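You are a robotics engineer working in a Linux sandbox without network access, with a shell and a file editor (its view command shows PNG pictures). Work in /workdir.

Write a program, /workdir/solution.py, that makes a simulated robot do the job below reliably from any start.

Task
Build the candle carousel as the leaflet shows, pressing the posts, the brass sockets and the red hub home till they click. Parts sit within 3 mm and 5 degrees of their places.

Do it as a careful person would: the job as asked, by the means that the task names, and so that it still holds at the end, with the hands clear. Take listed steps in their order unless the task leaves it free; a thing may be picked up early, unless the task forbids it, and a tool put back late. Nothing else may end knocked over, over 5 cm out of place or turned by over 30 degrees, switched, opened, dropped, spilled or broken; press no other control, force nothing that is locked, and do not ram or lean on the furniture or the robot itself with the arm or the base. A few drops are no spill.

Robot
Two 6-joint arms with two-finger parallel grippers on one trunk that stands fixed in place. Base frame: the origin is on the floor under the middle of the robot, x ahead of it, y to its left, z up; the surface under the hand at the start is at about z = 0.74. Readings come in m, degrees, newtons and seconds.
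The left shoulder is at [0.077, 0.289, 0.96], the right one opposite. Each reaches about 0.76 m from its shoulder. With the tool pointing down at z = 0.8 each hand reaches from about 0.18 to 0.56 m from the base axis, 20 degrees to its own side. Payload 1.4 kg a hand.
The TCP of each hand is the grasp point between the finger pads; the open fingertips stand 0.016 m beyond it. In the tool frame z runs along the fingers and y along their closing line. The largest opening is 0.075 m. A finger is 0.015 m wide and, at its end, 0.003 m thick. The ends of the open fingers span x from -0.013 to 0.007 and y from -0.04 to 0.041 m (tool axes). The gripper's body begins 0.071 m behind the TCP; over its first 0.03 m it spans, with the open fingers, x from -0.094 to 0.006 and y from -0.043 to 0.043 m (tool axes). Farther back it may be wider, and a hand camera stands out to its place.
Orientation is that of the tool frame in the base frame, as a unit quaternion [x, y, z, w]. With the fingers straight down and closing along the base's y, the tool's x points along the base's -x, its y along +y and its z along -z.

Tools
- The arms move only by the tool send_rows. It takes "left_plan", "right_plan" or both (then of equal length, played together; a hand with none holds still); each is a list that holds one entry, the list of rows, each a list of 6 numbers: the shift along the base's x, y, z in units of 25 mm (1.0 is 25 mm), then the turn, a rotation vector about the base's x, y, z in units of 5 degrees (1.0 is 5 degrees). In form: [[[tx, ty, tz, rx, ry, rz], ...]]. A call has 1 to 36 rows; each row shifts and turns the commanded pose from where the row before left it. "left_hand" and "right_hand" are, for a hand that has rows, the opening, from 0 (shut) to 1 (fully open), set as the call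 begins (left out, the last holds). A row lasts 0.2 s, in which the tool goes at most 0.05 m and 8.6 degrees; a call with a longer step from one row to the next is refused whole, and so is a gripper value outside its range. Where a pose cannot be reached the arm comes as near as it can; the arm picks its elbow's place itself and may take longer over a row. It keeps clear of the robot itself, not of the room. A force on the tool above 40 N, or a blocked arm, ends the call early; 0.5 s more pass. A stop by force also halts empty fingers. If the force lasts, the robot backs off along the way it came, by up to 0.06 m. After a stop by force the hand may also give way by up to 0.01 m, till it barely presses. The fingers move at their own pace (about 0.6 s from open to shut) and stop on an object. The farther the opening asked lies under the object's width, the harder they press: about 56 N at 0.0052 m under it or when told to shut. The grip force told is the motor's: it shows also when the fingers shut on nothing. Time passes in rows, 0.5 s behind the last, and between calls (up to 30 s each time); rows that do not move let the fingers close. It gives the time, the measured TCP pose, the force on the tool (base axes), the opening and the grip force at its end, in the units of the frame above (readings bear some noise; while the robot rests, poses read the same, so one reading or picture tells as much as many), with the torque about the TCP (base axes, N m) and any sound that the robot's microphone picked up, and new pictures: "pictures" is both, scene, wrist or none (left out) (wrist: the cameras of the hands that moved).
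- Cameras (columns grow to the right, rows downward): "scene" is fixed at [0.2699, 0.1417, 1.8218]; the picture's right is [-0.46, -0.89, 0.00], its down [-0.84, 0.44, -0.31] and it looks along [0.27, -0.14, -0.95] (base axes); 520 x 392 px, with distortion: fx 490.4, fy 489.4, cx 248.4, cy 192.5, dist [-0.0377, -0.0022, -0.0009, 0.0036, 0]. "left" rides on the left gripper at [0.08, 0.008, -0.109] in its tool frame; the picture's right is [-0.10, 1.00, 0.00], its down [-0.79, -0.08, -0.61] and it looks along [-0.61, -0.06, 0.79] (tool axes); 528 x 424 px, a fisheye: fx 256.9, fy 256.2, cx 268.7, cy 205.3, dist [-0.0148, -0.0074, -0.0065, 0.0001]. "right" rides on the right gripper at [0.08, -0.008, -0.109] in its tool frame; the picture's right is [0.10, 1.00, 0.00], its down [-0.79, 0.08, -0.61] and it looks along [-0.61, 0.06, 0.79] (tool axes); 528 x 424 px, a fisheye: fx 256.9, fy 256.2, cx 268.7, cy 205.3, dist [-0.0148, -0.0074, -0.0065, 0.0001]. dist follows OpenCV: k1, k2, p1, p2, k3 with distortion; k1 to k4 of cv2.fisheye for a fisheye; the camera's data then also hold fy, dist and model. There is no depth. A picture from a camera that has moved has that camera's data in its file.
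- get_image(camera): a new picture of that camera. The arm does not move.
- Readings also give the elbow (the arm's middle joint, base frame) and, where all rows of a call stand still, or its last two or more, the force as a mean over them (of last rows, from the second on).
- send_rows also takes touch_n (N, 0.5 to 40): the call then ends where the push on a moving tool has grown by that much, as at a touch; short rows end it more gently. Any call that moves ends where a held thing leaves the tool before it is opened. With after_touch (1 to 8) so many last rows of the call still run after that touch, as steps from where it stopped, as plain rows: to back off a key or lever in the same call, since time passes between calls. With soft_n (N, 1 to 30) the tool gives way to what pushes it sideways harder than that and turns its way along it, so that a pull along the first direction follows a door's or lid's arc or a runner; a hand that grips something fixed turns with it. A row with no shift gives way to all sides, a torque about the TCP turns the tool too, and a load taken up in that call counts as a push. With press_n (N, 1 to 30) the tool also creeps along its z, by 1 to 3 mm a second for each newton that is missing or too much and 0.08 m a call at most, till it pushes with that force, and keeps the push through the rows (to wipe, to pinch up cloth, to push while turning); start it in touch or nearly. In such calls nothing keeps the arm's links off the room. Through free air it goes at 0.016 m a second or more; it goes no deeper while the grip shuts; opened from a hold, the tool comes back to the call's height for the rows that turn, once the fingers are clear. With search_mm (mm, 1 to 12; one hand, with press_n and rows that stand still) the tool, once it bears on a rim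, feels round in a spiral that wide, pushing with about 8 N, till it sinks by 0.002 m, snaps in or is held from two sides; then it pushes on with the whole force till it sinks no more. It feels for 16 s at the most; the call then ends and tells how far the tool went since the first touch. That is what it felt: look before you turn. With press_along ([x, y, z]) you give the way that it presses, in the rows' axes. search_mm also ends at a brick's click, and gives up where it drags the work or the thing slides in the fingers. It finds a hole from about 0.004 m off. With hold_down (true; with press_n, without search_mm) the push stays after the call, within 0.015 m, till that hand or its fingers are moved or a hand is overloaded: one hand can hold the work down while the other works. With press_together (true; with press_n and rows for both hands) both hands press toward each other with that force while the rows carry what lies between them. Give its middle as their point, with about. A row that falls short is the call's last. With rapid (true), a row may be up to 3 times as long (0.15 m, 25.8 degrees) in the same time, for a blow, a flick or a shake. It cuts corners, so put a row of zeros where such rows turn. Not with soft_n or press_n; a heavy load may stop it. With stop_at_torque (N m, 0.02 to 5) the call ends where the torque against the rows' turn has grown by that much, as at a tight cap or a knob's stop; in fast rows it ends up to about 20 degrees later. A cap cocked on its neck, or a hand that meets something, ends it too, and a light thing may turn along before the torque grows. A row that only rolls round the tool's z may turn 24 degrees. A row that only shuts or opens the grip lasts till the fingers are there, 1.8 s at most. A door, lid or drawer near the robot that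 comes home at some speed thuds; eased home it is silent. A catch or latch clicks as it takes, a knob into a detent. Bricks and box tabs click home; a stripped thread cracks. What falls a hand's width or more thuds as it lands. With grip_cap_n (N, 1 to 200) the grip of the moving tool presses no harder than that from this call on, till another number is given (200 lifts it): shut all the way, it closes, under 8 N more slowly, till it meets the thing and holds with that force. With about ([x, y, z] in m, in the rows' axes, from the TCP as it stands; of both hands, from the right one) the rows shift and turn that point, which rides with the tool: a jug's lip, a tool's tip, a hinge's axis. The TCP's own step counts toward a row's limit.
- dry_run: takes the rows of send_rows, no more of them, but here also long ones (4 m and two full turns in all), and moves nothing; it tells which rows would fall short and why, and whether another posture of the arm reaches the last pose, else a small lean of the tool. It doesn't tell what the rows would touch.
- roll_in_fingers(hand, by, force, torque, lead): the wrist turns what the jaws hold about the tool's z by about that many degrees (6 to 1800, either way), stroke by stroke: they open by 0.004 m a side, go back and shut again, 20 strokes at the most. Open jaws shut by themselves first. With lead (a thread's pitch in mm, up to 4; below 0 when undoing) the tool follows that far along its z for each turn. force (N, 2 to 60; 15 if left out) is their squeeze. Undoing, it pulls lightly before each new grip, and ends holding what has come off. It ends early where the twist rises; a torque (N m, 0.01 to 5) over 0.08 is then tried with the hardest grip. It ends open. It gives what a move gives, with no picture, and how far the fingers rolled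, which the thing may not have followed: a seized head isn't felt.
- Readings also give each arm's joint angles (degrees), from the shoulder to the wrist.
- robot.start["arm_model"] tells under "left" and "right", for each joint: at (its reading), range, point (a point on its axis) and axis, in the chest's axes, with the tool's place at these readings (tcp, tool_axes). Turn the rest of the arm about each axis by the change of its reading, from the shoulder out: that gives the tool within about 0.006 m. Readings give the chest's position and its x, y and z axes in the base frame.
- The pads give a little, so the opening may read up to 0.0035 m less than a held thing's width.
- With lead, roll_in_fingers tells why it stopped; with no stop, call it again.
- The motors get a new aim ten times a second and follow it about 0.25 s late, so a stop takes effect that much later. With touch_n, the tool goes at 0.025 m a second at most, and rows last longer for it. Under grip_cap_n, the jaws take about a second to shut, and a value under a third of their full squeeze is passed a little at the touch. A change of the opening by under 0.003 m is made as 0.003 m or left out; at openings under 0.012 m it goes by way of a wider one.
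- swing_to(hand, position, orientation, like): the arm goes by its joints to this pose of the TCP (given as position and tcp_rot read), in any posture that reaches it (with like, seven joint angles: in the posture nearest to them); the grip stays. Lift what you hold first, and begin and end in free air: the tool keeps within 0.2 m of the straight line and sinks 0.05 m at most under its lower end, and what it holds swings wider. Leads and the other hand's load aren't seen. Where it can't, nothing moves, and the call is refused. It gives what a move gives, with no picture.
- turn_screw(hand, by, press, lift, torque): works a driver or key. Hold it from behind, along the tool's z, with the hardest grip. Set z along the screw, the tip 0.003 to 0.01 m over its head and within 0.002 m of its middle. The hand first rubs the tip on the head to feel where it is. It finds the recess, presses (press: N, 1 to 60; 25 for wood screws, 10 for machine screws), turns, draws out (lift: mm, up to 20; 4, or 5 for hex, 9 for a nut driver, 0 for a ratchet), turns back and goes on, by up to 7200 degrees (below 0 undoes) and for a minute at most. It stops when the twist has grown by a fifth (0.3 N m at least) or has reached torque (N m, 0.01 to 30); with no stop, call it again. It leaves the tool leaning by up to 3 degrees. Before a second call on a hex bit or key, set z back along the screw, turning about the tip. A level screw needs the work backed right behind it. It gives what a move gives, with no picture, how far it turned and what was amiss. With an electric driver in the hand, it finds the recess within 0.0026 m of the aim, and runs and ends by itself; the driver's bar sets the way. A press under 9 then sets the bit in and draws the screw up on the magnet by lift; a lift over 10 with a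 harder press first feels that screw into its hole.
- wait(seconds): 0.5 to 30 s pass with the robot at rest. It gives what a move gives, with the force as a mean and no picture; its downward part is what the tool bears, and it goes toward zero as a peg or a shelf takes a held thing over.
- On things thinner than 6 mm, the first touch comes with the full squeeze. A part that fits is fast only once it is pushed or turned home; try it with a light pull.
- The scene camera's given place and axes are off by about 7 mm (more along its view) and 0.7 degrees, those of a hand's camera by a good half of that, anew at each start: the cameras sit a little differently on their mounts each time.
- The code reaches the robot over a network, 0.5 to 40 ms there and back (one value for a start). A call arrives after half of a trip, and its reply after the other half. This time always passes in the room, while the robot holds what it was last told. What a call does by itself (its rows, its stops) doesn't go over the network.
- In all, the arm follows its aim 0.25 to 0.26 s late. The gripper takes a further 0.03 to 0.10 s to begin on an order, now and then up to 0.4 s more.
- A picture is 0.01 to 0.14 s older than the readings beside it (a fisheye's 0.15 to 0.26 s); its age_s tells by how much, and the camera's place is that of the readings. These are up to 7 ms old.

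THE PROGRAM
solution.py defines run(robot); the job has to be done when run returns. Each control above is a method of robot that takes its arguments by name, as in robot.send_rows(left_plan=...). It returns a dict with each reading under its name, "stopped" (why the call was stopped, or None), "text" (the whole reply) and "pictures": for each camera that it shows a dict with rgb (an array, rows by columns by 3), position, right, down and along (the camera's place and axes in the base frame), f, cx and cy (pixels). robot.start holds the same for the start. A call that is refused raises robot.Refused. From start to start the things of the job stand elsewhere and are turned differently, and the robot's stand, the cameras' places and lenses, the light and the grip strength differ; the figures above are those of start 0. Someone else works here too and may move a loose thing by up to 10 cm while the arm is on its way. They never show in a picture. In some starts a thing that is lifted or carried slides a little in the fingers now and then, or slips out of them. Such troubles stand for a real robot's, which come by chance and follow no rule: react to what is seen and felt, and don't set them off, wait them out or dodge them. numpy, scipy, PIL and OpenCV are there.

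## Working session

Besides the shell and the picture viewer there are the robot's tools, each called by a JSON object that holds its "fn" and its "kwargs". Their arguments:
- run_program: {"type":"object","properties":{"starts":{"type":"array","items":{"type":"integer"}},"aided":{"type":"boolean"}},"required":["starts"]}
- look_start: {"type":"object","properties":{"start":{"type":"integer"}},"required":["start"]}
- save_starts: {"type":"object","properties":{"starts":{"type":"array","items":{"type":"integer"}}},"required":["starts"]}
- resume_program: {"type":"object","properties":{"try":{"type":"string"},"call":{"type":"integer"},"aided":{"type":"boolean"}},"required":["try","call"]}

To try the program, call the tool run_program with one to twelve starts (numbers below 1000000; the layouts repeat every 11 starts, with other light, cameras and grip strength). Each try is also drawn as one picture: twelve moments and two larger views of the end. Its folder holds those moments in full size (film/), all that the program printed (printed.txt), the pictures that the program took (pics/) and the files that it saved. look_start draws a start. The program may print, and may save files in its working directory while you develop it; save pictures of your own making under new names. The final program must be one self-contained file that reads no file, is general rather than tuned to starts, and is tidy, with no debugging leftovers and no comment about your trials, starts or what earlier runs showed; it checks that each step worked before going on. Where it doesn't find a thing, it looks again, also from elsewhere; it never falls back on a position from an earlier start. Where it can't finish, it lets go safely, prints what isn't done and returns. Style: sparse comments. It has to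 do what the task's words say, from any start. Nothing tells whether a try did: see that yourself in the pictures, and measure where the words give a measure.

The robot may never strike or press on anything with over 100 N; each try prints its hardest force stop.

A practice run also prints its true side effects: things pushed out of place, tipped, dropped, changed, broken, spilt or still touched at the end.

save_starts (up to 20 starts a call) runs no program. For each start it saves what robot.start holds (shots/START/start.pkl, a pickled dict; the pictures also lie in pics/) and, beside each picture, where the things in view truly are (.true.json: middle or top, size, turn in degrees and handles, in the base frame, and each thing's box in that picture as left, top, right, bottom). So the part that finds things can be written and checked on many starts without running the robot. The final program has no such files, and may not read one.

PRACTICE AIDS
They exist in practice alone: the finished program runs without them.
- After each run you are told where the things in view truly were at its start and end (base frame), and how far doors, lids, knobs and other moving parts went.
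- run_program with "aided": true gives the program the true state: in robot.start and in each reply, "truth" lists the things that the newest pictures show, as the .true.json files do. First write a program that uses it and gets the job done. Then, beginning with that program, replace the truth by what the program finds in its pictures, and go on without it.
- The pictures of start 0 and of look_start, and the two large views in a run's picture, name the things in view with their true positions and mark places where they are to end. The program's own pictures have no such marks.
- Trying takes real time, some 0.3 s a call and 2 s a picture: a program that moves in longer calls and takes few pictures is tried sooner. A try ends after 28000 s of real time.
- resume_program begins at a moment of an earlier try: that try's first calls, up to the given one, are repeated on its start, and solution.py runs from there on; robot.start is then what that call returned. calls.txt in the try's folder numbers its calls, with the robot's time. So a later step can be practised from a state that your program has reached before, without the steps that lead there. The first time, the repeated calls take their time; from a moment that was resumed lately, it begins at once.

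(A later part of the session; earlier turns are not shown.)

```bash
cd /workdir; cat src/70_job.py
```

```text
# ---------------------------------------------------------------- taking and fitting

BEST_PLACE, BEST_YAW = np.array([0.46, -0.01]), 3 * DEG
SPIN_AT = {'tree': np.array([0, 0, 17.5]) * MM, 'vane': np.array([14, 0, 15]) * MM}


def grips_for(kind, pitches=range(24, 62, 4), rolls=(0,), backs=(0,)):
    """Tool poses in a part's frame: as the fingers come, once they have squared the part, and how each is liked."""
    best, options = 28 if kind.press else 38, []
    for (i, at), pitch, roll, back in product(enumerate(kind.grips), pitches, rolls if kind.turns else (0,), backs):
        tool, square = tool_turn(0.0, pitch * DEG) @ pose(-PAD - UP * (kind.back + back * MM)), 90 * round(roll / 90)
        dislike = 0.06 * min(abs(pitch - best), 40) + 0.5 * i + 0.2 * back + 0.04 * abs(roll - square)
        options.append((*(place(*at) @ pose(turn=(r * DEG, 0, 0)) @ tool for r in (roll, square)), -dislike * MM))
    return [np.array(column) for column in zip(*options)]


def lying_grips(kind):
    return grips_for(kind, [*range(-52, -23, 4), *range(24, 74, 4)], (0, -15, 15, -30, 30), (0, 2.5, 5))


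class Fitter(Bench):
    """The handling of one part."""

    def __init__(self, robot):
        super().__init__(robot)
        self.pressed, self.drawn_to = set(), None

    # -------------------------------------------------------- planning

    def rate(self, arm, part, at, grips, rise, press=False, span=60):
        """For each grip, the best of the part's equal turns at a pose: its merit and the part's pose."""
        kind = KINDS[part.kind]
        bearing = heading(at[:3, 3] - arm.chain.points[0]) - heading(at[:3, 0])
        turns = np.array(kind.turns or np.arange(-span, span + 1, 10))
        spots = at @ pose(turn=np.outer(turns * DEG + (0 if kind.turns else bearing), UP))
        tools = (spots[None] @ grips[:, None]).reshape(-1, 4, 4)
        merit, k = np.full(len(tools), -1.0), np.flatnonzero(tools[:, 2, 2] < -0.2)
        if len(k):
            (q, reach), (high, high_reach) = arm.posture(tools[k]), arm.posture(shifted(tools[k], UP * rise))
            commands = q - arm.error(q)
            reach = np.min([reach, high_reach, (arm.leeway(commands) / (2 * MM) + 1) * DEG], 0)
            ease = -0.003 * np.abs(q[:, 4] - np.pi / 2) - 0.008 * ramp(high[:, 2], 60 * DEG, 20 * DEG)
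            if press:
                # The command of a hard push lies far beyond the tool.
                reach = np.minimum(reach, 72 * DEG - q[:, 3])
                ease -= 0.4 * np.maximum(0.012 - arm.leeway(commands + arm.give(arm.chain.jacobian(q), -28 * UP)), 0)
            ease -= 0.005 * ramp(reach, 12 * DEG, 3 * DEG)
            k, q, high, ease = (a[reach > 3 * DEG] for a in (k, q, high, ease))
        if len(k):
            with left_out(part, self.fence):
                gaps = [arm.room(q + (high - q) * t, kind.opening, cap=0.016) for t in (0, 0.5, 1)]
            merit[k] = ease + np.min(gaps, 0) + 0.3 * np.mean(gaps, 0)
        merit = merit.reshape(len(grips), -1)
        points = apply(inverse(grips), np.vstack([s.balls[:, :3] for s in part.solids]))
        own = np.min([s.distance(points).min(1) for s in arm.solids], 0)
        return np.minimum(merit.max(1), own + 0.005), spots[merit.argmax(1)]

    def plan(self, arm, part, goal, press=False):
        """The grip, in the part's frame, that leaves most room both where the part is and at its goal; and that room."""
        kind, lying = KINDS[part.kind], part.pose()[2, 2] < 0.97
        (grips, held, liking), span = (lying_grips(kind), 180) if lying else (grips_for(kind), 60)
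        taking, spots = self.rate(arm, part, part.pose(), grips, 0.03, span=span)
        fitting, k = np.full(len(grips), -1.0), taking >= min(taking.max(), -5 * MM)
        fitting[k] = self.rate(arm, part, goal, held[k], kind.depth + 0.015, press, span)[0]
        taking = np.minimum(taking, 4 * MM if lying else 1)
        i = (np.minimum(taking, fitting) + 0.2 * (taking + fitting) + liking).argmax()
        note('plan', part.kind, i, taking[i] * 1000, fitting[i] * 1000)
        return inverse(part.pose()) @ spots[i] @ grips[i], min(taking[i], fitting[i])

    def aim(self, arm, part, host, seat):
        """The seat, turned to suit the grip that the hand has; None if no turn suits it."""
        kind, grip = KINDS[part.kind], inverse(part.local())
        ahead = place(yaw=0 if kind.turns else -heading(-grip[:3, 0]) / DEG)
        press = kind.press and host.rides_on(self.base)
        for span, least in ((60, 0), (180, -6 * MM)):
            merit, spots = self.rate(arm, part, host.pose() @ seat, (ahead @ grip)[None], kind.depth + 0.015, press, span)
            note('aim', merit * 1000)
            if merit[0] > least:
                return inverse(host.pose()) @ spots[0] @ ahead

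    def way_in(self, arm, poses):
        """Postures for these tool poses, led by the roomy one from which a straight line goes to the first."""
        q, reach = arm.posture(np.array(poses))
        if reach.min() < -2 * DEG:
            raise Trouble(f'the {arm.side} arm cannot reach that far')
        return np.vstack([arm.way_out(q[0], arm.room), q])

    # -------------------------------------------------------- taking

    def grasp(self, arm, part, grip):
        kind, home = KINDS[part.kind], self.root(part)

        def above(height):
            return shifted(part.pose() @ grip, UP * height)

        arm.withdraw()
        arm.set_width(kind.opening)
        self.go(arm, self.way_in(arm, [above(0.022), above(0)]))
        self.look(arm.side, part)
        seen = self.shares.get(part, 0.4)
        arm.line(above(0.022))
        self.look(arm.side, part)
        if max(seen, self.shares.get(part, 0.4)) < 0.3:
            self.lose(part)
            raise Trouble(f'the {part.kind} is not in its place')
        arm.settle(above(0.02), PAD, np.array([1, 1, 0.2, 0.05, 0.05, 0.05]), 2 * MM)
        arm.line(above(0.001), 0.03)
        for height in (0, 1.5 * MM, 3 * MM):
            self.look(arm.side, part)
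            arm.settle(above(height), PAD, np.array([1, 1, 0.7, 0.04, 0.04, 0.04]), 1 * MM)
            note('grip miss', arm.miss(above(0), PAD) * U)
            held = inverse(arm.pose()) @ part.pose()
            arm.set_width(0)
            note('width', arm.width)
            if abs(arm.width + MM - kind.width) < (3 * MM if home is not part else 0.5 * kind.width + 2 * MM):
                break
            arm.set_width(kind.opening)
            home.loosen(spread(2, 0, 0, 1))
        else:
            raise Trouble(f'the {part.kind} was not gripped')
        # The pads centre the part and square it to themselves.
        spot = min((np.array(at[:3]) * MM for at in kind.grips), key=lambda at: norm(at - apply(grip, PAD)))
        across = np.round(0.72 * grip[:3, 1]) if kind.turns else held[1, :3] * [1, 1, 0]
        square = pose(turn=np.cross(held[:3, :3] @ unit(across), [0, 1, 0])) @ held
        part.put(arm, shifted(square, apply(held, spot) * [1, 0, 1] - apply(square, spot)),
                 spread(0, 0, 0, 3 * (part.kind in HOLE_PERIOD)))
        self.slide(part)
        if home is not part:
            home.loosen(spread(2, 0, 0, 1))

    def draw_vane(self, arm, part, seat):
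        """Eases a vane's peg out of the rack. A drooping vane jams there, so its blade is raised first."""
        rack, start, peg = self.things['rack'], arm.pose(), part.pose() @ place(z=-8)
        for tilt in (3, 4.5, 2, 3.5, 5.5):
            upright = peg @ pose(turn=(0, -tilt * DEG, 0)) @ inverse(peg) @ start
            arm.line(shifted(upright, UP * MM), 0.01, free=False)
            arm.line(shifted(upright, UP * 0.013), 0.015, free=False)
            saved, spot = self.world.save(), apply(inverse(rack.pose()), peg[:3, 3])
            rack.loosen(spread(3, 4, 2, 2))
            self.fit(self.shot(arm.side), rack.group())
            rise = apply(rack.pose(), spot)[2] - peg[2, 3]
            self.world.restore(saved)
            note('drawn', tilt, rise * 1000, arm.miss(upright, PAD) * U)
            if rise < 4 * MM:
                return
            arm.line(start, 0.015, free=False)
        self.release(arm, part, rack, seat)
        raise Trouble('the vane sticks in the rack')

    def take(self, arm, part, grip):
        source, seat = part.parent, part.local()
        self.grasp(arm, part, grip)
        height = arm.pose()[2, 3] + max(0.032, (KINDS[part.kind].depth + 0.01) * source.rides_on(self.base))
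        if source is self.things['rack']:
            self.draw_vane(arm, part, seat)
        arm.line(shifted(arm.pose(), UP * (height - arm.pose()[2, 3])), 0.03, free=False)
        self.look(arm.side, part)
        note('in hand', self.world.x[part.k] * U, self.shares.get(part))

    # -------------------------------------------------------- fitting

    def jostle(self, host, amount=1.0):
        """Allows for the host's having been touched."""
        self.root(host).loosen(spread(1, 0, 0, 0.5) * amount)
        if host.rides_on(self.turntable):
            self.turntable.loosen(spread(0.2, 0, 0.4, 3) * amount)

    def release(self, arm, part, host, seat):
        kind = KINDS[part.kind]
        part.put(host, seat, spread(0.5, 3, 2, 4 if part.kind in HOLE_PERIOD or kind.turns else 0))
        arm.set_width(kind.opening)
        self.jostle(host, 2)
        arm.line(shifted(arm.pose(), UP * 0.032), 0.04)

    def insert(self, arm, part, host, seat):
        kind, building = KINDS[part.kind], host.rides_on(self.base)
        weights, press = np.array([1, 1, 0, 0.015, 0.015, kind.lever]), kind.press and building

        def goal(height):
            return shifted(host.pose() @ seat, UP * height) @ inverse(part.local())

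        def tip():
            return apply(part.local(), UP * kind.tip)

        def miss(height):
            return arm.miss(goal(height), tip())

        def firm():
            return apply(inverse(part.local()), PAD)[2] < part.corners()[:, 2].max() + 2.5 * MM

        def look(both):
            self.world.focus = apply(host.pose() @ seat, UP * (kind.tip + kind.depth + 0.005))
            self.look(arm.side, host, part)
            seen = self.shares.get(part, 0)
            if both and watched:
                if part.parent is arm:
                    self.slide(part, 0.4)
                self.look(arm.other.side, host, part)
            return max(seen, self.shares.get(part, 0))

        def hover(gate, height):
            back = arm.fall(tip())[:3] * [1, 1, 0] * min(height, 8 * MM)
            arm.line(shifted(goal(gate + height), -back), 0.03, free=miss(gate)[2] < -2 * MM)

        def line_up(gate, bias):
            for i in range(5):
                look(both=i % 2 == 0)
                off = miss(gate - 0.7 * MM)
                aside = norm((off + arm.fall(tip()) * off[2] + np.r_[bias, 0, 0, 0]) * weights)
                note('hover', off * U, aside * 1000)
                if aside > 5 * MM or norm(off[3:5]) > 2.5 * DEG or not 1.5 * MM < -off[2] < 10 * MM:
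                    hover(gate, 13 * MM)
                    hover(gate, 5 * MM)
                    continue
                arm.settle(shifted(goal(gate - 0.7 * MM), bias), tip(), weights, 0.45 * MM, falling=True)
                if aside < 1.1 * MM:
                    break
            off = miss(gate)
            return -0.012 < off[2] < 0 and norm((off + arm.fall(tip()) * off[2])[:2]) < 3.5 * MM

        def enter(gate):
            note('aligned', (miss(gate) + arm.fall(tip()) * (miss(gate)[2] - 0.7 * MM)) * U, miss(gate)[2] * 1000)
            arm.dip(tip(), (4.5 if gate == kind.gates[-1] else 9) * MM - miss(gate)[2])
            note('dip', miss(gate) * U)
            if miss(gate)[2] < 3 * MM and firm():
                arm.wiggle(tip())
                note('wiggle', miss(gate) * U)
            for force in (19, 27) if press else (8,):
                if (1 if force > 20 else 0) * MM < miss(gate)[2] < 3.5 * MM and firm() and not arm.clicked:
                    arm.push(tip(), force)
                    note('pushed', miss(gate) * U)
            self.jostle(host)
            return arm.clicked or miss(gate)[2] > 3.5 * MM

        def pass_gate(gate):
            for attempt in range(7):
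                hover(gate, 5 * MM)
                bias = (0.5 + 0.15 * attempt) * MM * (attempt > 1) * np.array([np.cos(2.4 * attempt), np.sin(2.4 * attempt), 0])
                if line_up(gate, bias) and enter(gate):
                    return
                self.slide(part, 0.4)
                arm.line(shifted(arm.pose(), UP * max(miss(gate)[2] + 0.012, 0)), 0.03, free=False)
            raise Trouble(f'the {part.kind} does not go in')

        def bring_home():
            if not arm.clicked:
                arm.line(goal(-1.5 * MM), 0.015, free=False)
            note('down', miss(0) * U)
            for force in (19, 25, 30, 35) if press else ():
                if not arm.clicked:
                    arm.push(tip(), force)
            for _ in range(2):
                if not press and miss(0)[2] < -1 * MM:
                    arm.wiggle(tip())
            note('seated', miss(0) * U, self.world.x[part.k] * U)
            if not arm.clicked and miss(0)[2] < -(2 if press else 3.5) * MM:
                raise Trouble(f'the {part.kind} does not go home')

        way = self.way_in(arm, [goal(h) for h in (kind.depth + 0.015, 0, max(kind.depth + 0.015, 0.032), kind.depth + 0.005)])
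        mouth = apply(host.pose() @ seat, UP * (kind.tip + kind.depth))
        marks = mouth + np.array([(0, 0, 2), (0, 0, 6), (12, 0, 8), (-12, 0, 8), (0, 12, 8), (0, -12, 8)]) * MM
        watched = self.watch(arm.other, marks, part, way)
        self.go(arm, way)
        self.slide(part, 0.5)
        look(both=False)
        if norm(miss(kind.depth + 0.015)[:3]) > 0.02:
            arm.line(goal(kind.depth + 0.015))
            look(both=False)
        arm.clicked = False
        try:
            for gate in kind.gates:
                pass_gate(gate)
            # A part that has slid to the fingertips would be squeezed out by a push; it is gripped anew from its hole.
            if firm() or not press:
                bring_home()
        except Trouble:
            if not (press and arm.clicked):
                raise
        if press and (arm.clicked or firm()):
            self.pressed.add(part)
        self.release(arm, part, host, seat)
        seen = look(both=True)
        note('placed', part.kind, self.world.x[part.k] * U, seen, part.pose()[:3, 3] * 1000)
        if seen < 0.35 and not (press and arm.clicked):
            self.lose(part)

    def sits(self, part, host, holes):
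        """Whether a part is seen to sit in one of these places, and was pressed home if it has to be."""
        if not part.known or part.parent is not host:
            return False
        if KINDS[part.kind].press:
            return part in self.pressed
        T = part.local()
        return any(norm(T[:3, 3] - np.array(hole[:3]) * MM) < 3.2 * MM for hole in holes) and T[2, 2] > np.cos(5 * DEG)

    def vacant(self, host, seats, part):
        taken = [b.local()[:3, 3] for b in host.group() if b.parent is host and b is not part]
        return [seat for seat in seats if all(norm((t - seat[:3, 3])[:2]) > 8 * MM or abs(t[2] - seat[2, 3]) > 0.02 for t in taken)]

    def gaps(self, points, apart_from):
        """How far each point is from all that stands on the table."""
        return np.min([s.distance(apply(inverse(b.pose()), points)) for b in self.world.bodies
                       if b.present() and b.rides_on(self.table) and not b.rides_on(apart_from) for s in b.solids if s.hides], 0)

    # -------------------------------------------------------- turning the work to the hands

    def draw_base(self):
        """Slides the base, by its pin or by a part pressed into it, to where both arms reach all of it well."""
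        base, arm, start = self.base, self.arms['right'], self.base.pose()
        if self.drawn_to is not None and norm(start[:3, 3] - self.drawn_to) < 0.03:
            return
        offsets = np.stack(np.meshgrid(*[np.linspace(-0.08, 0.08, 33)] * 2), -1).reshape(-1, 2)
        shifts = np.c_[BEST_PLACE + offsets - start[:2, 3], np.zeros(len(offsets))]
        track = start[:3, 3] + UP * 0.01 + np.linspace(0, 1, 9)[:, None, None] * shifts
        gaps = self.gaps(track, base) - base.solids[0].radius
        cost = norm(offsets * [1.5, 1], axis=1) + 2 * np.maximum(0.04 - gaps[-1], 0) + (gaps.min(0) < min(gaps[0, 0] - MM, 0.012))
        shift, turn = shifts[cost.argmin()], np.clip(BEST_YAW - wrap(heading(start[:3, 0])), -10 * DEG, 10 * DEG)
        handles = [b for b in base.group() if b.parent is base and b.kind in ('post', 'socket')]
        handles = handles if self.turntable.parent is base else [self.pin]
        if cost.min() < 1 and (norm(shift) > 0.02 or abs(turn) > 8 * DEG):
            end, plans = shifted(start, shift) @ pose(turn=UP * turn), []
            for handle in handles:
                grips = grips_for(KINDS[handle.kind])[0]
                merit, spots = self.rate(arm, handle, handle.pose(), grips, 0.03)
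                tools = inverse(start) @ spots @ grips
                q, reach = arm.posture(end @ tools)
                with supposed(base, self.table, self.level(end)), left_out(handle, self.fence):
                    merit = np.where(reach > 3 * DEG, np.minimum(merit, arm.room(q, KINDS[handle.kind].opening)), -1)
                plans.append((merit.max(), handle, tools[merit.argmax()]))
            room, handle, tool = max(plans, key=lambda plan: plan[0])
            note('draw', shift * 1000, turn / DEG, handle.kind, room * 1000)
            if room > 0:
                self.drag(arm, handle, inverse(handle.local()) @ tool, end)
        self.drawn_to = base.pose()[:3, 3]

    def drag(self, arm, handle, grip, end):
        base, seat = self.base, handle.local()
        self.grasp(arm, handle, grip)
        hold = inverse(arm.pose()) @ base.pose()
        goal = end @ inverse(hold)
        try:
            arm.line(goal, 0.03, free=False, force=2 * unit(arm.miss(goal, PAD)[:3]))
            arm.send(arm.idle(arm.q)[None])
        finally:
            base.put(self.table, self.level(handle.pose() @ inverse(seat)), spread(4, 0.2, 0.1, 5), seat)
            handle.put(base, seat, spread(0.2, 0.2, 0.3, 0))
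        arm.set_width(KINDS[handle.kind].opening)
        arm.line(shifted(arm.pose(), UP * 0.032), 0.04)
        self.look(arm.side, base)
        note('base now', self.world.x[base.k] * U, base.pose()[:3, 3] * 1000, heading(base.pose()[:3, 0]) / DEG)

    def spin(self, arm, host, turn, ideal):
        """Turns the turntable by up to `turn`, with the open fingers either side of a tree or a vane."""
        rotor, handles = self.turntable, [b for b in host.group() if b.parent is host and b.known and b.kind in SPIN_AT]
        if not handles:
            return False
        kind, point = KINDS[handles[0].kind], SPIN_AT[handles[0].kind]
        opening = kind.width + (0.009 if host is rotor else 0.016)

        def tools(angle, k):
            spots = np.array([apply(h.pose(), point) for h in handles]) - host.pose()[:3, 3]
            yaw = ideal + np.pi * (host is rotor) + share[k] * (wrap(heading(spots[which[k]].T) - ideal) + angle)
            return shifted(tool_turn(yaw, pitch[k]), host.pose()[:3, 3] + apply(pose(turn=UP * angle), spots[which[k]])) @ pose(-PAD)

        radius = norm(apply(handles[0].local(), point)[:2])
        lag = np.sign(turn) * (0.7 * (opening - kind.width) + 2 * MM) / radius
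        which, pitch, share = (a.ravel() for a in np.meshgrid(range(len(handles)), np.arange(40, 62, 5) * DEG, (0.3, 0.5, 0.7)))
        alive, least, nominal, reached = np.arange(len(which)), np.ones(len(which)), rotor.nominal, 0
        for angle in np.linspace(0, turn + lag, int(abs(turn + lag) / (6 * DEG)) + 2):
            q, reach = arm.posture(np.concatenate([tools(angle, alive), shifted(tools(angle, alive), UP * 0.025)]))
            rotor.nominal = nominal @ pose(turn=UP * angle)
            with left_out(self.fence):
                gaps = np.where(reach > 4 * DEG, arm.room(q, opening, cap=0.01), -1).reshape(2, -1).min(0)
            rotor.nominal = nominal
            if gaps.max() < 2 * MM:
                break
            least[alive] = np.minimum(least[alive], gaps)
            alive, reached = alive[gaps >= 2 * MM], angle
        note('spin', turn / DEG, reached / DEG, lag / DEG, least[alive].max() * 1000)
        if abs(reached) < abs(lag) + 12 * DEG:
            return False
        k = alive[[(least[alive] + 0.002 * share[alive]).argmax()]]
        self.park(arm.other)
        arm.withdraw()
        arm.set_width(opening)
        self.go(arm, self.way_in(arm, [shifted(tools(0, k)[0], UP * 0.025)]))
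        self.look(arm.side, host)
        arm.line(shifted(tools(0, k)[0], UP * 0.025))
        self.look(arm.side, host)
        arm.settle(shifted(tools(0, k)[0], UP * 0.025), PAD, np.array([1, 1, 0.2, 0.05, 0.05, 0.05]), 1.5 * MM)
        arm.line(tools(0, k)[0], 0.03)
        arm.glide(np.concatenate([tools(reached * t, k) for t in eased(abs(reached) / (25 * DEG))]))
        arm.line(tools(reached - 0.7 * lag, k)[0], 0.02)
        rotor.put(rotor.parent, rotor.local() @ pose(turn=UP * (reached - lag)), spread(0.3, 0.3, 0.5, 7))
        self.jostle(host)
        arm.line(shifted(arm.pose(), UP * 0.028), 0.04)
        self.look(arm.side, host)
        note('spun', self.world.x[rotor.k] * U)
        return True

    def present(self, arm, part, host, holes):
        """Turns one of the empty holes to where the arm reaches it well, and gives its seat."""
        if len(holes) == 1:
            return place(*holes[0])
        if host is self.turntable:
            ideal, slack, limit = heading(self.base.pose()[:3, 0]) + 175 * DEG, 35 * DEG, 60 * DEG
        else:
            ideal, slack, limit = heading(host.pose()[:3, 3] - arm.chain.points[0]) - 8 * DEG, 15 * DEG, 40 * DEG
        seats = self.vacant(host, [place(*hole) for hole in holes], part)
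        for spins_left in range(3 * (part.parent is not arm), -1, -1):
            turns = np.array([wrap(ideal - heading(host.pose()[:3, :3] @ (s[:3, 3] * [1, 1, 0]))) for s in seats])
            i = (np.abs(turns) - 0.3 * turns * (np.abs(turns) > limit)).argmin()
            note('present', turns / DEG)
            if abs(turns[i]) < slack or not spins_left or not self.spin(arm, host, turns[i], ideal):
                return seats[i]
```

```bash
cd /workdir; cat src/80_run.py; cat dev/wrap.py; cat dev/mk.sh
```

```text
# ---------------------------------------------------------------- the job

def resting(part, down):
    """The pose in which a part lies over the origin with this direction of its own pointing down."""
    down = unit(np.array(down, float))
    T = pose(turn=unit(np.cross(down, -UP) + [0, 1e-6, 0]) * np.arccos(-down[2]))
    corners = apply(T, part.corners())
    return shifted(T, -np.r_[(corners.min(0) + corners.max(0))[:2] / 2, corners[:, 2].min()])


class Job(Fitter):
    """The leaflet's steps, and what to do when one of them goes wrong."""

    def __init__(self, robot):
        super().__init__(robot)
        self.fitted = set()

    def steps(self):
        """Each part, what it goes on, and the places open to it."""
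        stock, base = self.stock, self.base
        return [*[(part, base, [hole]) for part, hole in zip(stock['post'], POST_HOLES)],
                (self.turntable, base, [(0, 0, 26.6)]),
                *[(part, self.turntable, TREE_HOLES) for part in stock['tree']],
                (self.things['bar'], base, [(0, 0, 152.6)]),
                *[(part, base, [hole]) for part, hole in zip(stock['socket'], SOCKET_HOLES)],
                *[(part, socket, [(0, 0, 5.4)]) for part, socket in zip(stock['candle'], stock['socket'])],
                (self.hub, self.turntable, [(0, 0, 153.5)]),
                *[(part, self.hub, VANE_HOLES) for part in stock['vane']]]

    def free_slots(self, part):
        """The empty places for such a part in the tray or the rack, the nearest first."""
        holder, seats = self.slots.get(part.kind, (self.table, []))
        seats = sorted(self.vacant(holder, seats, part), key=lambda s: norm((holder.pose() @ s - part.pose())[:3, 3]))
        return [(holder, seat) for seat in seats]

    def load(self, arm):
        return next((b for b in self.world.bodies if b.parent is arm and b.kind in KINDS), None)

    # -------------------------------------------------------- finding a fallen part

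    def guesses(self, part, shots, middle, radius):
        """Poses on the table in which the pictures suggest that a part lies, the likeliest first."""
        region, found = middle[[0, 0, 1, 1]] + radius * np.array([-1, 1, -1, 1]), []
        for down in KINDS[part.kind].rests:
            T = resting(part, down)
            step = np.clip(0.25 / np.abs(apply(T, part.corners())[:, :2]).max(), 4, 15)
            yaws = np.arange(0, 360, step) if abs(T[2, 2]) < 0.99 or KINDS[part.kind].turns else [0]
            found += [guess for shot in shots for guess in shot.candidates(part, T, region, yaws)]
        note('guesses', len(found), [round(float(score), 2) for score, _ in sorted(found, key=lambda guess: -guess[0])[:30:3]])
        return [T for _, T in sorted(found, key=lambda guess: -guess[0])]

    def discover(self, part, seats, middle, radius, least, dismissed=()):
        """Tries these seats and the likely poses on the table against all three cameras, and keeps the best."""
        shots = [self.scan(name) for name in self.cameras]
        saved, centre = self.world.save(), part.corners().mean(0)
        loose = [T for T in self.guesses(part, shots, middle, radius) if all(norm(apply(T, centre) - p) > 0.025 for p in dismissed)]
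        best = 0, saved
        for parent, nominal in seats + [(self.table, inverse(self.table.pose()) @ T) for T in loose[:40]]:
            about = pose(centre, -Rotation.from_matrix(nominal[:3, :3]).as_rotvec())
            doubt = (spread(5, 1.5, 4, 12), about) if parent is self.table else (spread(0.5, 4, 2, 3), np.eye(4))
            part.put(parent, nominal, *doubt)
            shots.sort(key=lambda shot: norm((shot.camera.pose() - part.pose())[:3, 3]))
            for shot in shots:
                shot.match([part])
            if part.kind in HOLE_PERIOD and nominal[2, 2] > 0.99:
                turn = max((shot.best_turn(part, HOLE_PERIOD[part.kind]) for shot in shots), key=lambda t: t[1])[0]
                part.put(parent, part.local() @ place(yaw=turn), spread(1, 1, 1, 4))
            shares, counts = np.transpose([shot.match([part])[0] for shot in shots])
            merit = (shares - (least if parent is self.table else 0.5)) @ counts - 2
            note('guess', parent.kind, part.pose()[:3, 3] * 1000, part.pose()[:3, 2], shares, counts, merit)
            if merit > best[0]:
                part.loosen(spread(1.5, 1, 2, 3), about)
                best = merit, self.world.save()
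            self.world.restore(saved)
        self.world.restore(best[1])
        note('discovered', part.known, best[0], part.parent.kind, part.pose()[:3, 3] * 1000, part.pose()[:3, 2])
        return part.known

    def peer_at(self, point):
        """Brings a hand's camera over a point."""
        for arm in sorted(self.arms.values(), key=lambda a: norm(point - a.chain.points[0])):
            bearing, ahead = heading(point - arm.chain.points[0]), arm.camera.local() @ pose(turn=(0.3, 0, 0))
            tools = []
            for distance, yaw, pitch in product(np.arange(0.18, 0.4, 0.04), (0, 40, -40), (0, 15, 30)):
                T = tool_turn(bearing + yaw * DEG, pitch * DEG)
                tools.append(shifted(T, point - apply(T @ ahead, UP * distance)))
            with suppress(NoWay):
                if self.view(arm, tools):
                    return

    def seek(self, part, host, holes):
        """Looks for a lost part: from where the hands are, then all around the place where it was last."""
        seats = self.free_slots(part) + [(host, s) for s in self.vacant(host, [place(*hole) for hole in holes], part)]
        last, dismissed = ground(self.world, part.pose()[None, :3, 3])[0], []
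        for i, offset in enumerate([None, (0, 0), (0.08, 0.1), (0.08, -0.1), (-0.08, -0.1), (-0.08, 0.1), (0, 0.24), (0, -0.24)]):
            if i > 1:
                for arm in self.arms.values():
                    self.park(arm)
            if offset:
                self.peer_at(last + [*offset, 0])
            if self.discover(part, seats, last, 0.25 + 0.03 * i, 0.45, dismissed) and part.parent is self.table:
                lead = apply(part.pose(), part.corners().mean(0))
                self.peer_at(lead)
                self.lose(part)
                self.discover(part, [], lead, 0.035, 0.55)
                dismissed.append(lead)
            if part.known:
                return
        raise Lost(f'the {part.kind} cannot be found')

    # -------------------------------------------------------- laying a part down

    def clear_spot(self, arm, part):
        """A free place on the table that both this arm and the part's own arm reach."""
        points = np.array([(x, y, TABLE) for x in np.arange(0.32, 0.6, 0.02) for y in np.arange(-0.42, 0.43, 0.02)])
        strain = [abs(norm((points - a.chain.points[0])[:, :2], axis=1) - 0.38) for a in (arm, self.arms[KINDS[part.kind].side])]
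        wanted = 0.06 + np.ptp(part.corners(), axis=0).max() / 2
        return points[(np.minimum(self.gaps(points + UP * 0.01, part), wanted) - 0.3 * np.max(strain, 0)).argmax()]

    def rests_at(self, part, spot):
        return np.array([pose(spot, UP * yaw * DEG) @ resting(part, down) for down in KINDS[part.kind].rests for yaw in range(0, 360, 30)])

    def layings(self, arm, part, grip, rests, count):
        """Postures that set a part down in, or else near to, one of these rests; and how far each is off, the least first."""
        off = np.linspace(0, 1, count) ** 2 * 130 * DEG
        T, middle = rests[RANDOM.integers(len(rests), size=count)], part.corners().mean(0)
        if not KINDS[part.kind].turns:
            T = T @ pose(turn=np.outer(RANDOM.uniform(-np.pi, np.pi, count), UP))
        T = T @ pose(middle, unit(RANDOM.standard_normal((count, 3))) * off[:, None]) @ pose(-middle)
        hand = np.vstack([arm.corners(), *[f.corners() + (0, s * (KINDS[part.kind].width / 2 + 4 * MM), 0)
                                           for f, s in zip(arm.fingers, (-1, 1))]])
        lowest, hand_lowest = apply(T, part.corners())[..., 2].min(1), apply(T @ grip, hand)[..., 2].min(1) + MM
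        tools = shifted(T @ grip, np.outer(TABLE - np.minimum(lowest, hand_lowest), UP))
        k = (tools[:, 2, 2] < -0.3) & (lowest - hand_lowest < 0.012 + 0.006 * off)
        if not k.any():
            return np.zeros((0, 6)), off[k]
        q, reach = arm.posture(tools[k])
        free = (reach > 8 * DEG) & (arm.leeway(q) > 0.012)
        return q[free], off[k][free]

    def lay(self, arm, part, rests):
        opening = arm.width + 0.01
        q = self.layings(arm, part, inverse(part.local()), rests, 3000)[0][:200]
        with left_out(part):
            q = q[arm.room(q, opening, floor=0) > 6 * MM] if len(q) else q
        if not len(q):
            raise Trouble(f'there is no room to lay the {part.kind} down')
        goal = arm.chain.forward(q[0])[0]
        self.go(arm, self.way_in(arm, [shifted(goal, UP * 0.035), goal]))
        arm.line(shifted(goal, UP * 0.015))
        arm.line(goal, 0.02, free=False)
        self.lose(part)
        arm.set_width(opening)
        arm.line(shifted(arm.pose(), UP * 0.02 - arm.pose()[:3, 2] * 0.03), 0.04)
        arm.line(shifted(arm.pose(), UP * 0.03))

    def put_down(self, arm, part):
        """Returns a held part to the tray or the rack, or else to the table."""
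        for holder, seat in self.free_slots(part):
            seat = self.aim(arm, part, holder, seat)
            if seat is not None:
                return self.insert(arm, part, holder, seat)
        self.lay(arm, part, self.rests_at(part, self.clear_spot(arm, part))[:12])

    def turn_over(self, part, goals):
        """Picks a fallen part up any way it can be had, and lays it so that it can be gripped for one of these goals."""
        kind = KINDS[part.kind]
        own, grips, held = self.arms[kind.side], *lying_grips(kind)[:2]
        grips = grips[np.max([self.rate(own, part, T, held, kind.depth + 0.015, span=180)[0] for T in goals], 0) > 2 * MM]
        coming, held, liking = grips_for(kind, range(-180, 180, 15), range(-180, 180, 15), (0, 4))
        for arm in (own, own.other) if len(grips) else ():
            merit, spots = self.rate(arm, part, part.pose(), coming, 0.03, span=180)
            k = np.argsort(-np.minimum(merit, 4 * MM) - liking)[:60]
            k = k[merit[k] > max(min(merit.max(), 4 * MM) - 3 * MM, -3 * MM)]
            if len(k):
                rests = self.rests_at(part, self.clear_spot(arm, part))
                rooms = np.array([min(self.rate(own, part, T, grips, 0.03, span=180)[0].max(), 4 * MM) for T in rests])
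                rests = rests[rooms >= rooms.max() - MM]
                off = [self.layings(arm, part, grip, rests, 400)[1].min(initial=np.pi) for grip in held[k]]
                i = k[np.argmin(np.array(off) - 100 * (np.minimum(merit, 4 * MM) + liking)[k])]
                note('turn over', arm.side, merit[i] * 1000, len(rests), rooms.max() * 1000, min(off) / DEG)
                self.take(arm, part, inverse(part.pose()) @ spots[i] @ coming[i])
                return self.lay(arm, part, rests)
        raise Trouble(f'the {part.kind} lies where it cannot be gripped')

    # -------------------------------------------------------- one step

    def fetch(self, arm, part, goal):
        """Takes a part in a grip that suits its goal, or else brings it to where such a grip can be had."""
        press, slots = KINDS[part.kind].press, self.free_slots(part)
        grip, room = self.plan(arm, part, goal, press)
        by_way_of = None
        for holder, seat in slots:
            if room < 2 * MM:
                with supposed(part, holder, seat):
                    onward = self.plan(arm, part, goal, press)[1]
                other_grip, there = self.plan(arm, part, holder.pose() @ seat) if onward > room + 2 * MM else (None, -1)
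                if min(onward, there) > room + 2 * MM:
                    grip, room, by_way_of = other_grip, min(onward, there), (holder, seat)
        if room < -MM and part.parent is self.table:
            return self.turn_over(part, [goal] + [holder.pose() @ seat for holder, seat in slots[:1]])
        if room < -5 * MM:
            raise NoRoom(f'there is no room to fit the {part.kind}')
        self.take(arm, part, grip)
        seat = by_way_of and self.aim(arm, part, *by_way_of)
        if seat is not None:
            self.insert(arm, part, by_way_of[0], seat)

    def fit_part(self, index):
        for turn in range(7):
            part, host, holes = self.steps()[index]
            arm = self.arms[KINDS[part.kind].side]
            if not part.known:
                self.seek(part, host, holes)
            if self.sits(part, host, holes):
                return self.fitted.add(part)
            if part.parent is arm:
                seat = self.aim(arm, part, host, self.present(arm, part, host, holes))
                if seat is not None:
                    self.insert(arm, part, host, seat)
                    continue
            if part.parent in self.arms.values():
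                self.put_down(part.parent, part)
                continue
            self.draw_base()
            seat = self.present(arm, part, host, holes)
            try:
                self.fetch(arm, part, host.pose() @ seat)
            except NoRoom:
                # Another part of the kind goes first, which frees a place to move this one to.
                queue = self.stock.get(part.kind, [part])
                at = queue.index(part)
                if at + 1 == len(queue) or queue[at + 1] in self.fitted:
                    raise
                queue.insert(at + 1 + turn, queue.pop(at))
        raise Trouble(f'the {part.kind} does not get into its place')

    def recover(self):
        """Gets the hands clear after a mishap and learns anew where everything is."""
        for arm in self.arms.values():
            arm.send(arm.idle(arm.q)[None])
            part = self.load(arm)
            if part and arm.width < 0.4 * KINDS[part.kind].width:
                self.lose(part)
            if arm.gripping and not self.load(arm):
                arm.set_width(arm.width + 0.016)
        for name in self.cameras:
            self.scan(name)
        for arm in self.arms.values():
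            arm.withdraw()
        self.survey()

    def persist(self, action, *args):
        for attempts_left in range(6, -1, -1):
            try:
                if attempts_left < 6:
                    self.recover()
                return action(*args)
            except Trouble as trouble:
                note('TROUBLE', trouble)
                if not attempts_left or isinstance(trouble, Lost):
                    raise

    def inspect(self):
        """Looks the carousel over from both sides, and forgets the loose parts that are not seen in their places."""
        seen = {}
        for arm, way in ((self.arms['left'], 1), (self.arms['right'], -1)):
            tools = [shifted(tool_turn(-way * 50 * DEG, 25 * DEG), self.base.pose()[:3, 3] + np.array([-0.8, way, 0]) * away + UP * 0.2)
                     for away in (0.15, 0.18, 0.21)]
            if self.view(arm, tools):
                self.look(arm.side, self.base)
                seen.update({body: max(share, seen.get(body, 0)) for body, share in self.shares.items()})
        for part in [p for p in self.fitted if p.kind in ('tree', 'candle', 'vane') and seen.get(p, 1) < 0.3]:
            self.fitted.remove(part)
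            self.lose(part)

    def undone(self):
        return [index for index, (part, _, _) in enumerate(self.steps()) if part not in self.fitted]

    def build(self):
        if self.missing:
            self.persist(self.park, self.arms['left'])
            self.persist(self.survey, 6)
        for _ in range(2):
            for index in self.undone():
                self.persist(self.fit_part, index)
            self.persist(self.inspect)
            if not self.undone():
                return

    def clear_away(self):
        """Lets go of whatever the hands hold and takes them out of the way."""
        for arm in self.arms.values():
            with suppress(Trouble):
                self.persist(lambda: self.load(arm) and self.put_down(arm, self.load(arm)))
            with suppress(Trouble):
                if arm.gripping:
                    arm.set_width(arm.width + 0.016)
                self.persist(self.park, arm)


def run(robot):
    job = Job(robot)
    try:
        job.build()
    except Trouble as trouble:
        print('Gave up:', trouble)
    job.clear_away()
    undone = [job.steps()[index][0].kind for index in job.undone()]
    print('Not fitted: ' + ', '.join(undone) if undone else 'The carousel is built.')


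# ---- development wrapper
import sys as _sys, pickle as _pk, time as _tm, os as _os, traceback as _tb, base64 as _b64
_KEYS = ('stopped', 'text', 'taken', 'truth', 'pictures', 'clock', 'wall')
class _Rec:
    def __init__(s, robot, start):
        s.r = robot; s.start = start; s.Refused = robot.Refused; s.log = [('start', {}, start)]; s.n = 0
    def __getattr__(s, name):
        def f(**k):
            r = getattr(s.r, name)(**k); s.n += 1; r['wall'] = _tm.time()
            s.log.append((name, k, {a: ({c: {x: y for x, y in p.items() if x != 'rgb'} for c, p in b.items()} if a == 'pictures' else b) for a, b in r.items() if a != 'text' or r.get('stopped') or 'reach' in b}))
            if r.get('stopped') or any(k not in _KEYS and not k.startswith(('left', 'right', 'chest')) for k in r): note('REPLY', r.get('stopped'), {k: v for k, v in r.items() if k not in _KEYS and not k.startswith(('left', 'right', 'chest'))})
            return r
        return f
_T0 = _tm.time(); _LOG = []; _SNAP = []; _STATE = []; _CK = {}
def _f(v):
    if isinstance(v, (float, np.floating)): return '%.3g' % v
    if isinstance(v, (list, tuple)): return '[' + ' '.join(_f(a) for a in v) + ']'
    if isinstance(v, np.ndarray): return '[' + ' '.join('%.1f' % a if abs(v).max() > 1.5 else '%.2f' % a for a in v.ravel()) + ']'
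    return str(v)
def note(*w):
    if w[0] == 'fit':
        _, shot, bodies, res = w
        if sum(c for s, c in res) < 1: return
        cam = shot.camera.parent.side if shot.camera.parent else 'scene'
        w = ['  fit', cam, ' '.join('%s:%.2f/%d' % (b.kind[:4], s, c) for b, (s, c) in zip(bodies, res) if c > 0), 's%.1f' % getattr(shot, 'surprise', 0)]
        if hasattr(shot, 'last'):
            o, wt, seen, fit = shot.last; _SNAP.append((REC.n, cam, w[2], (o['uv'] + o['normal'] * fit[:, None]).astype('f2'), wt.astype('f2'), o['plain']))
    _LOG.append('%d %s' % (REC.n, ' '.join(_f(a) for a in w))); open('live.txt', 'a').write(_LOG[-1] + '\n')
def _state(W):
    return [(None if b.parent is None else W.bodies.index(b.parent), b.nominal, b.known) for b in W.bodies]
_match = Shot.match
def _m(s, bodies):
    W = s.world; first = not _STATE or _STATE[-1][0] != REC.n
    _STATE.append((REC.n, W.bodies.index(s.camera), [W.bodies.index(b) for b in bodies], W.x.copy(), W.P.astype('f4') if first else None,
                   _state(W), [(b.q, b.play, b.width) for b in W.bodies if b.kind == 'hand'], s.camera.balance, W.focus))
    out = _match(s, bodies); _STATE[-1] += (W.x.copy(),)
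    return out
Shot.match = _m
_ARM = ('q', 'play', 'width', 'breakaway', 'command', 'doubt', 'gripping')
_fit_part = Job.fit_part
def _ids(W, bs): return [W.bodies.index(b) for b in bs]
def _fp(job, index):
    W = job.world; global STEP; STEP = index
    if any(c['done'] == index for c in _CK.values()): return _fit_part(job, index)
    _CK[REC.n] = dict(n=REC.n, missing=_ids(W, job.missing), fitted=_ids(W, job.fitted), pressed=_ids(W, job.pressed), stock={k: _ids(W, v) for k, v in job.stock.items()},
                      drawn_to=job.drawn_to, x=W.x.copy(), P=W.P.copy(), bodies=_state(W), done=index,
                      arms={s: {k: np.copy(getattr(m, k)) if k not in ('width', 'gripping') else getattr(m, k) for k in _ARM} for s, m in job.arms.items()},
                      balance={c: getattr(b, 'balance', None) for c, b in job.cameras.items()}, rnd=RANDOM.bit_generator.state)
    note('STEP', index, job.steps()[index][0].kind, 'cpu %.0f wall %.0f' % (_tm.process_time(), _tm.time() - _T0))
    return _fit_part(job, index)
Job.fit_part = _fp
_init = Job.__init__
def _i(job, robot):
    _init(job, robot)
    if RESUME:
        c, W = RESUME[1], job.world; W.x, W.P = c['x'], c['P']; RANDOM.bit_generator.state = c['rnd']; job.missing = [W.bodies[i] for i in c['missing']]; job.drawn_to = c['drawn_to']
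        if 'fitted' in c:
            job.fitted, job.pressed = ({W.bodies[i] for i in c[k]} for k in ('fitted', 'pressed')); job.stock = {k: [W.bodies[i] for i in v] for k, v in c['stock'].items()}
        else:
            job.fitted = {s[0] for s in job.steps()[:c['done']]}; job.pressed = set(job.fitted)
        for b, (p, nom, kn) in zip(W.bodies, c['bodies']): b.parent, b.nominal, b.known = None if p is None else W.bodies[p], nom, kn
        for s, m in job.arms.items():
            m.__dict__.update(c['arms'][s])
            for f, sg in zip(m.fingers, (-1, 1)): f.nominal = pose((0, sg * m.width / 2, 0))
        for n, b in c['balance'].items():
            if b is not None: job.cameras[n].balance = b
Job.__init__ = _i
RESUME = _pk.loads(_b64.b64decode(RESUME)) if 'RESUME' in globals() else None
_run = run
def run(robot):
    global REC
    REC = _Rec(robot, RESUME[0] if RESUME else robot.start); np.set_printoptions(precision=2, suppress=True, linewidth=190)
    if RESUME: REC.n = RESUME[1]['n']; REC.log += [('', {}, {})] * REC.n
    try: _run(REC)
    except Exception: print(' < '.join(f.name for f in _tb.extract_tb(_sys.exc_info()[2])[::-1][:5]), _tb.format_exc().strip().split('\n')[-1]); open('tb.txt', 'w').write(_tb.format_exc())
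    finally:
        for n, v in dict(log=REC.log, snap=_SNAP, state=_STATE, ck=_CK).items(): _pk.dump(v, open(n + '.pkl', 'wb'))
        open('notes.txt', 'w').write('\n'.join(_LOG) + '\n'); print('cpu %.0f calls %d' % (_tm.process_time(), REC.n))
cd /workdir; cat src/[1-9]*.py $@ dev/wrap.py > solution.py; python3 -c "import solution"
```

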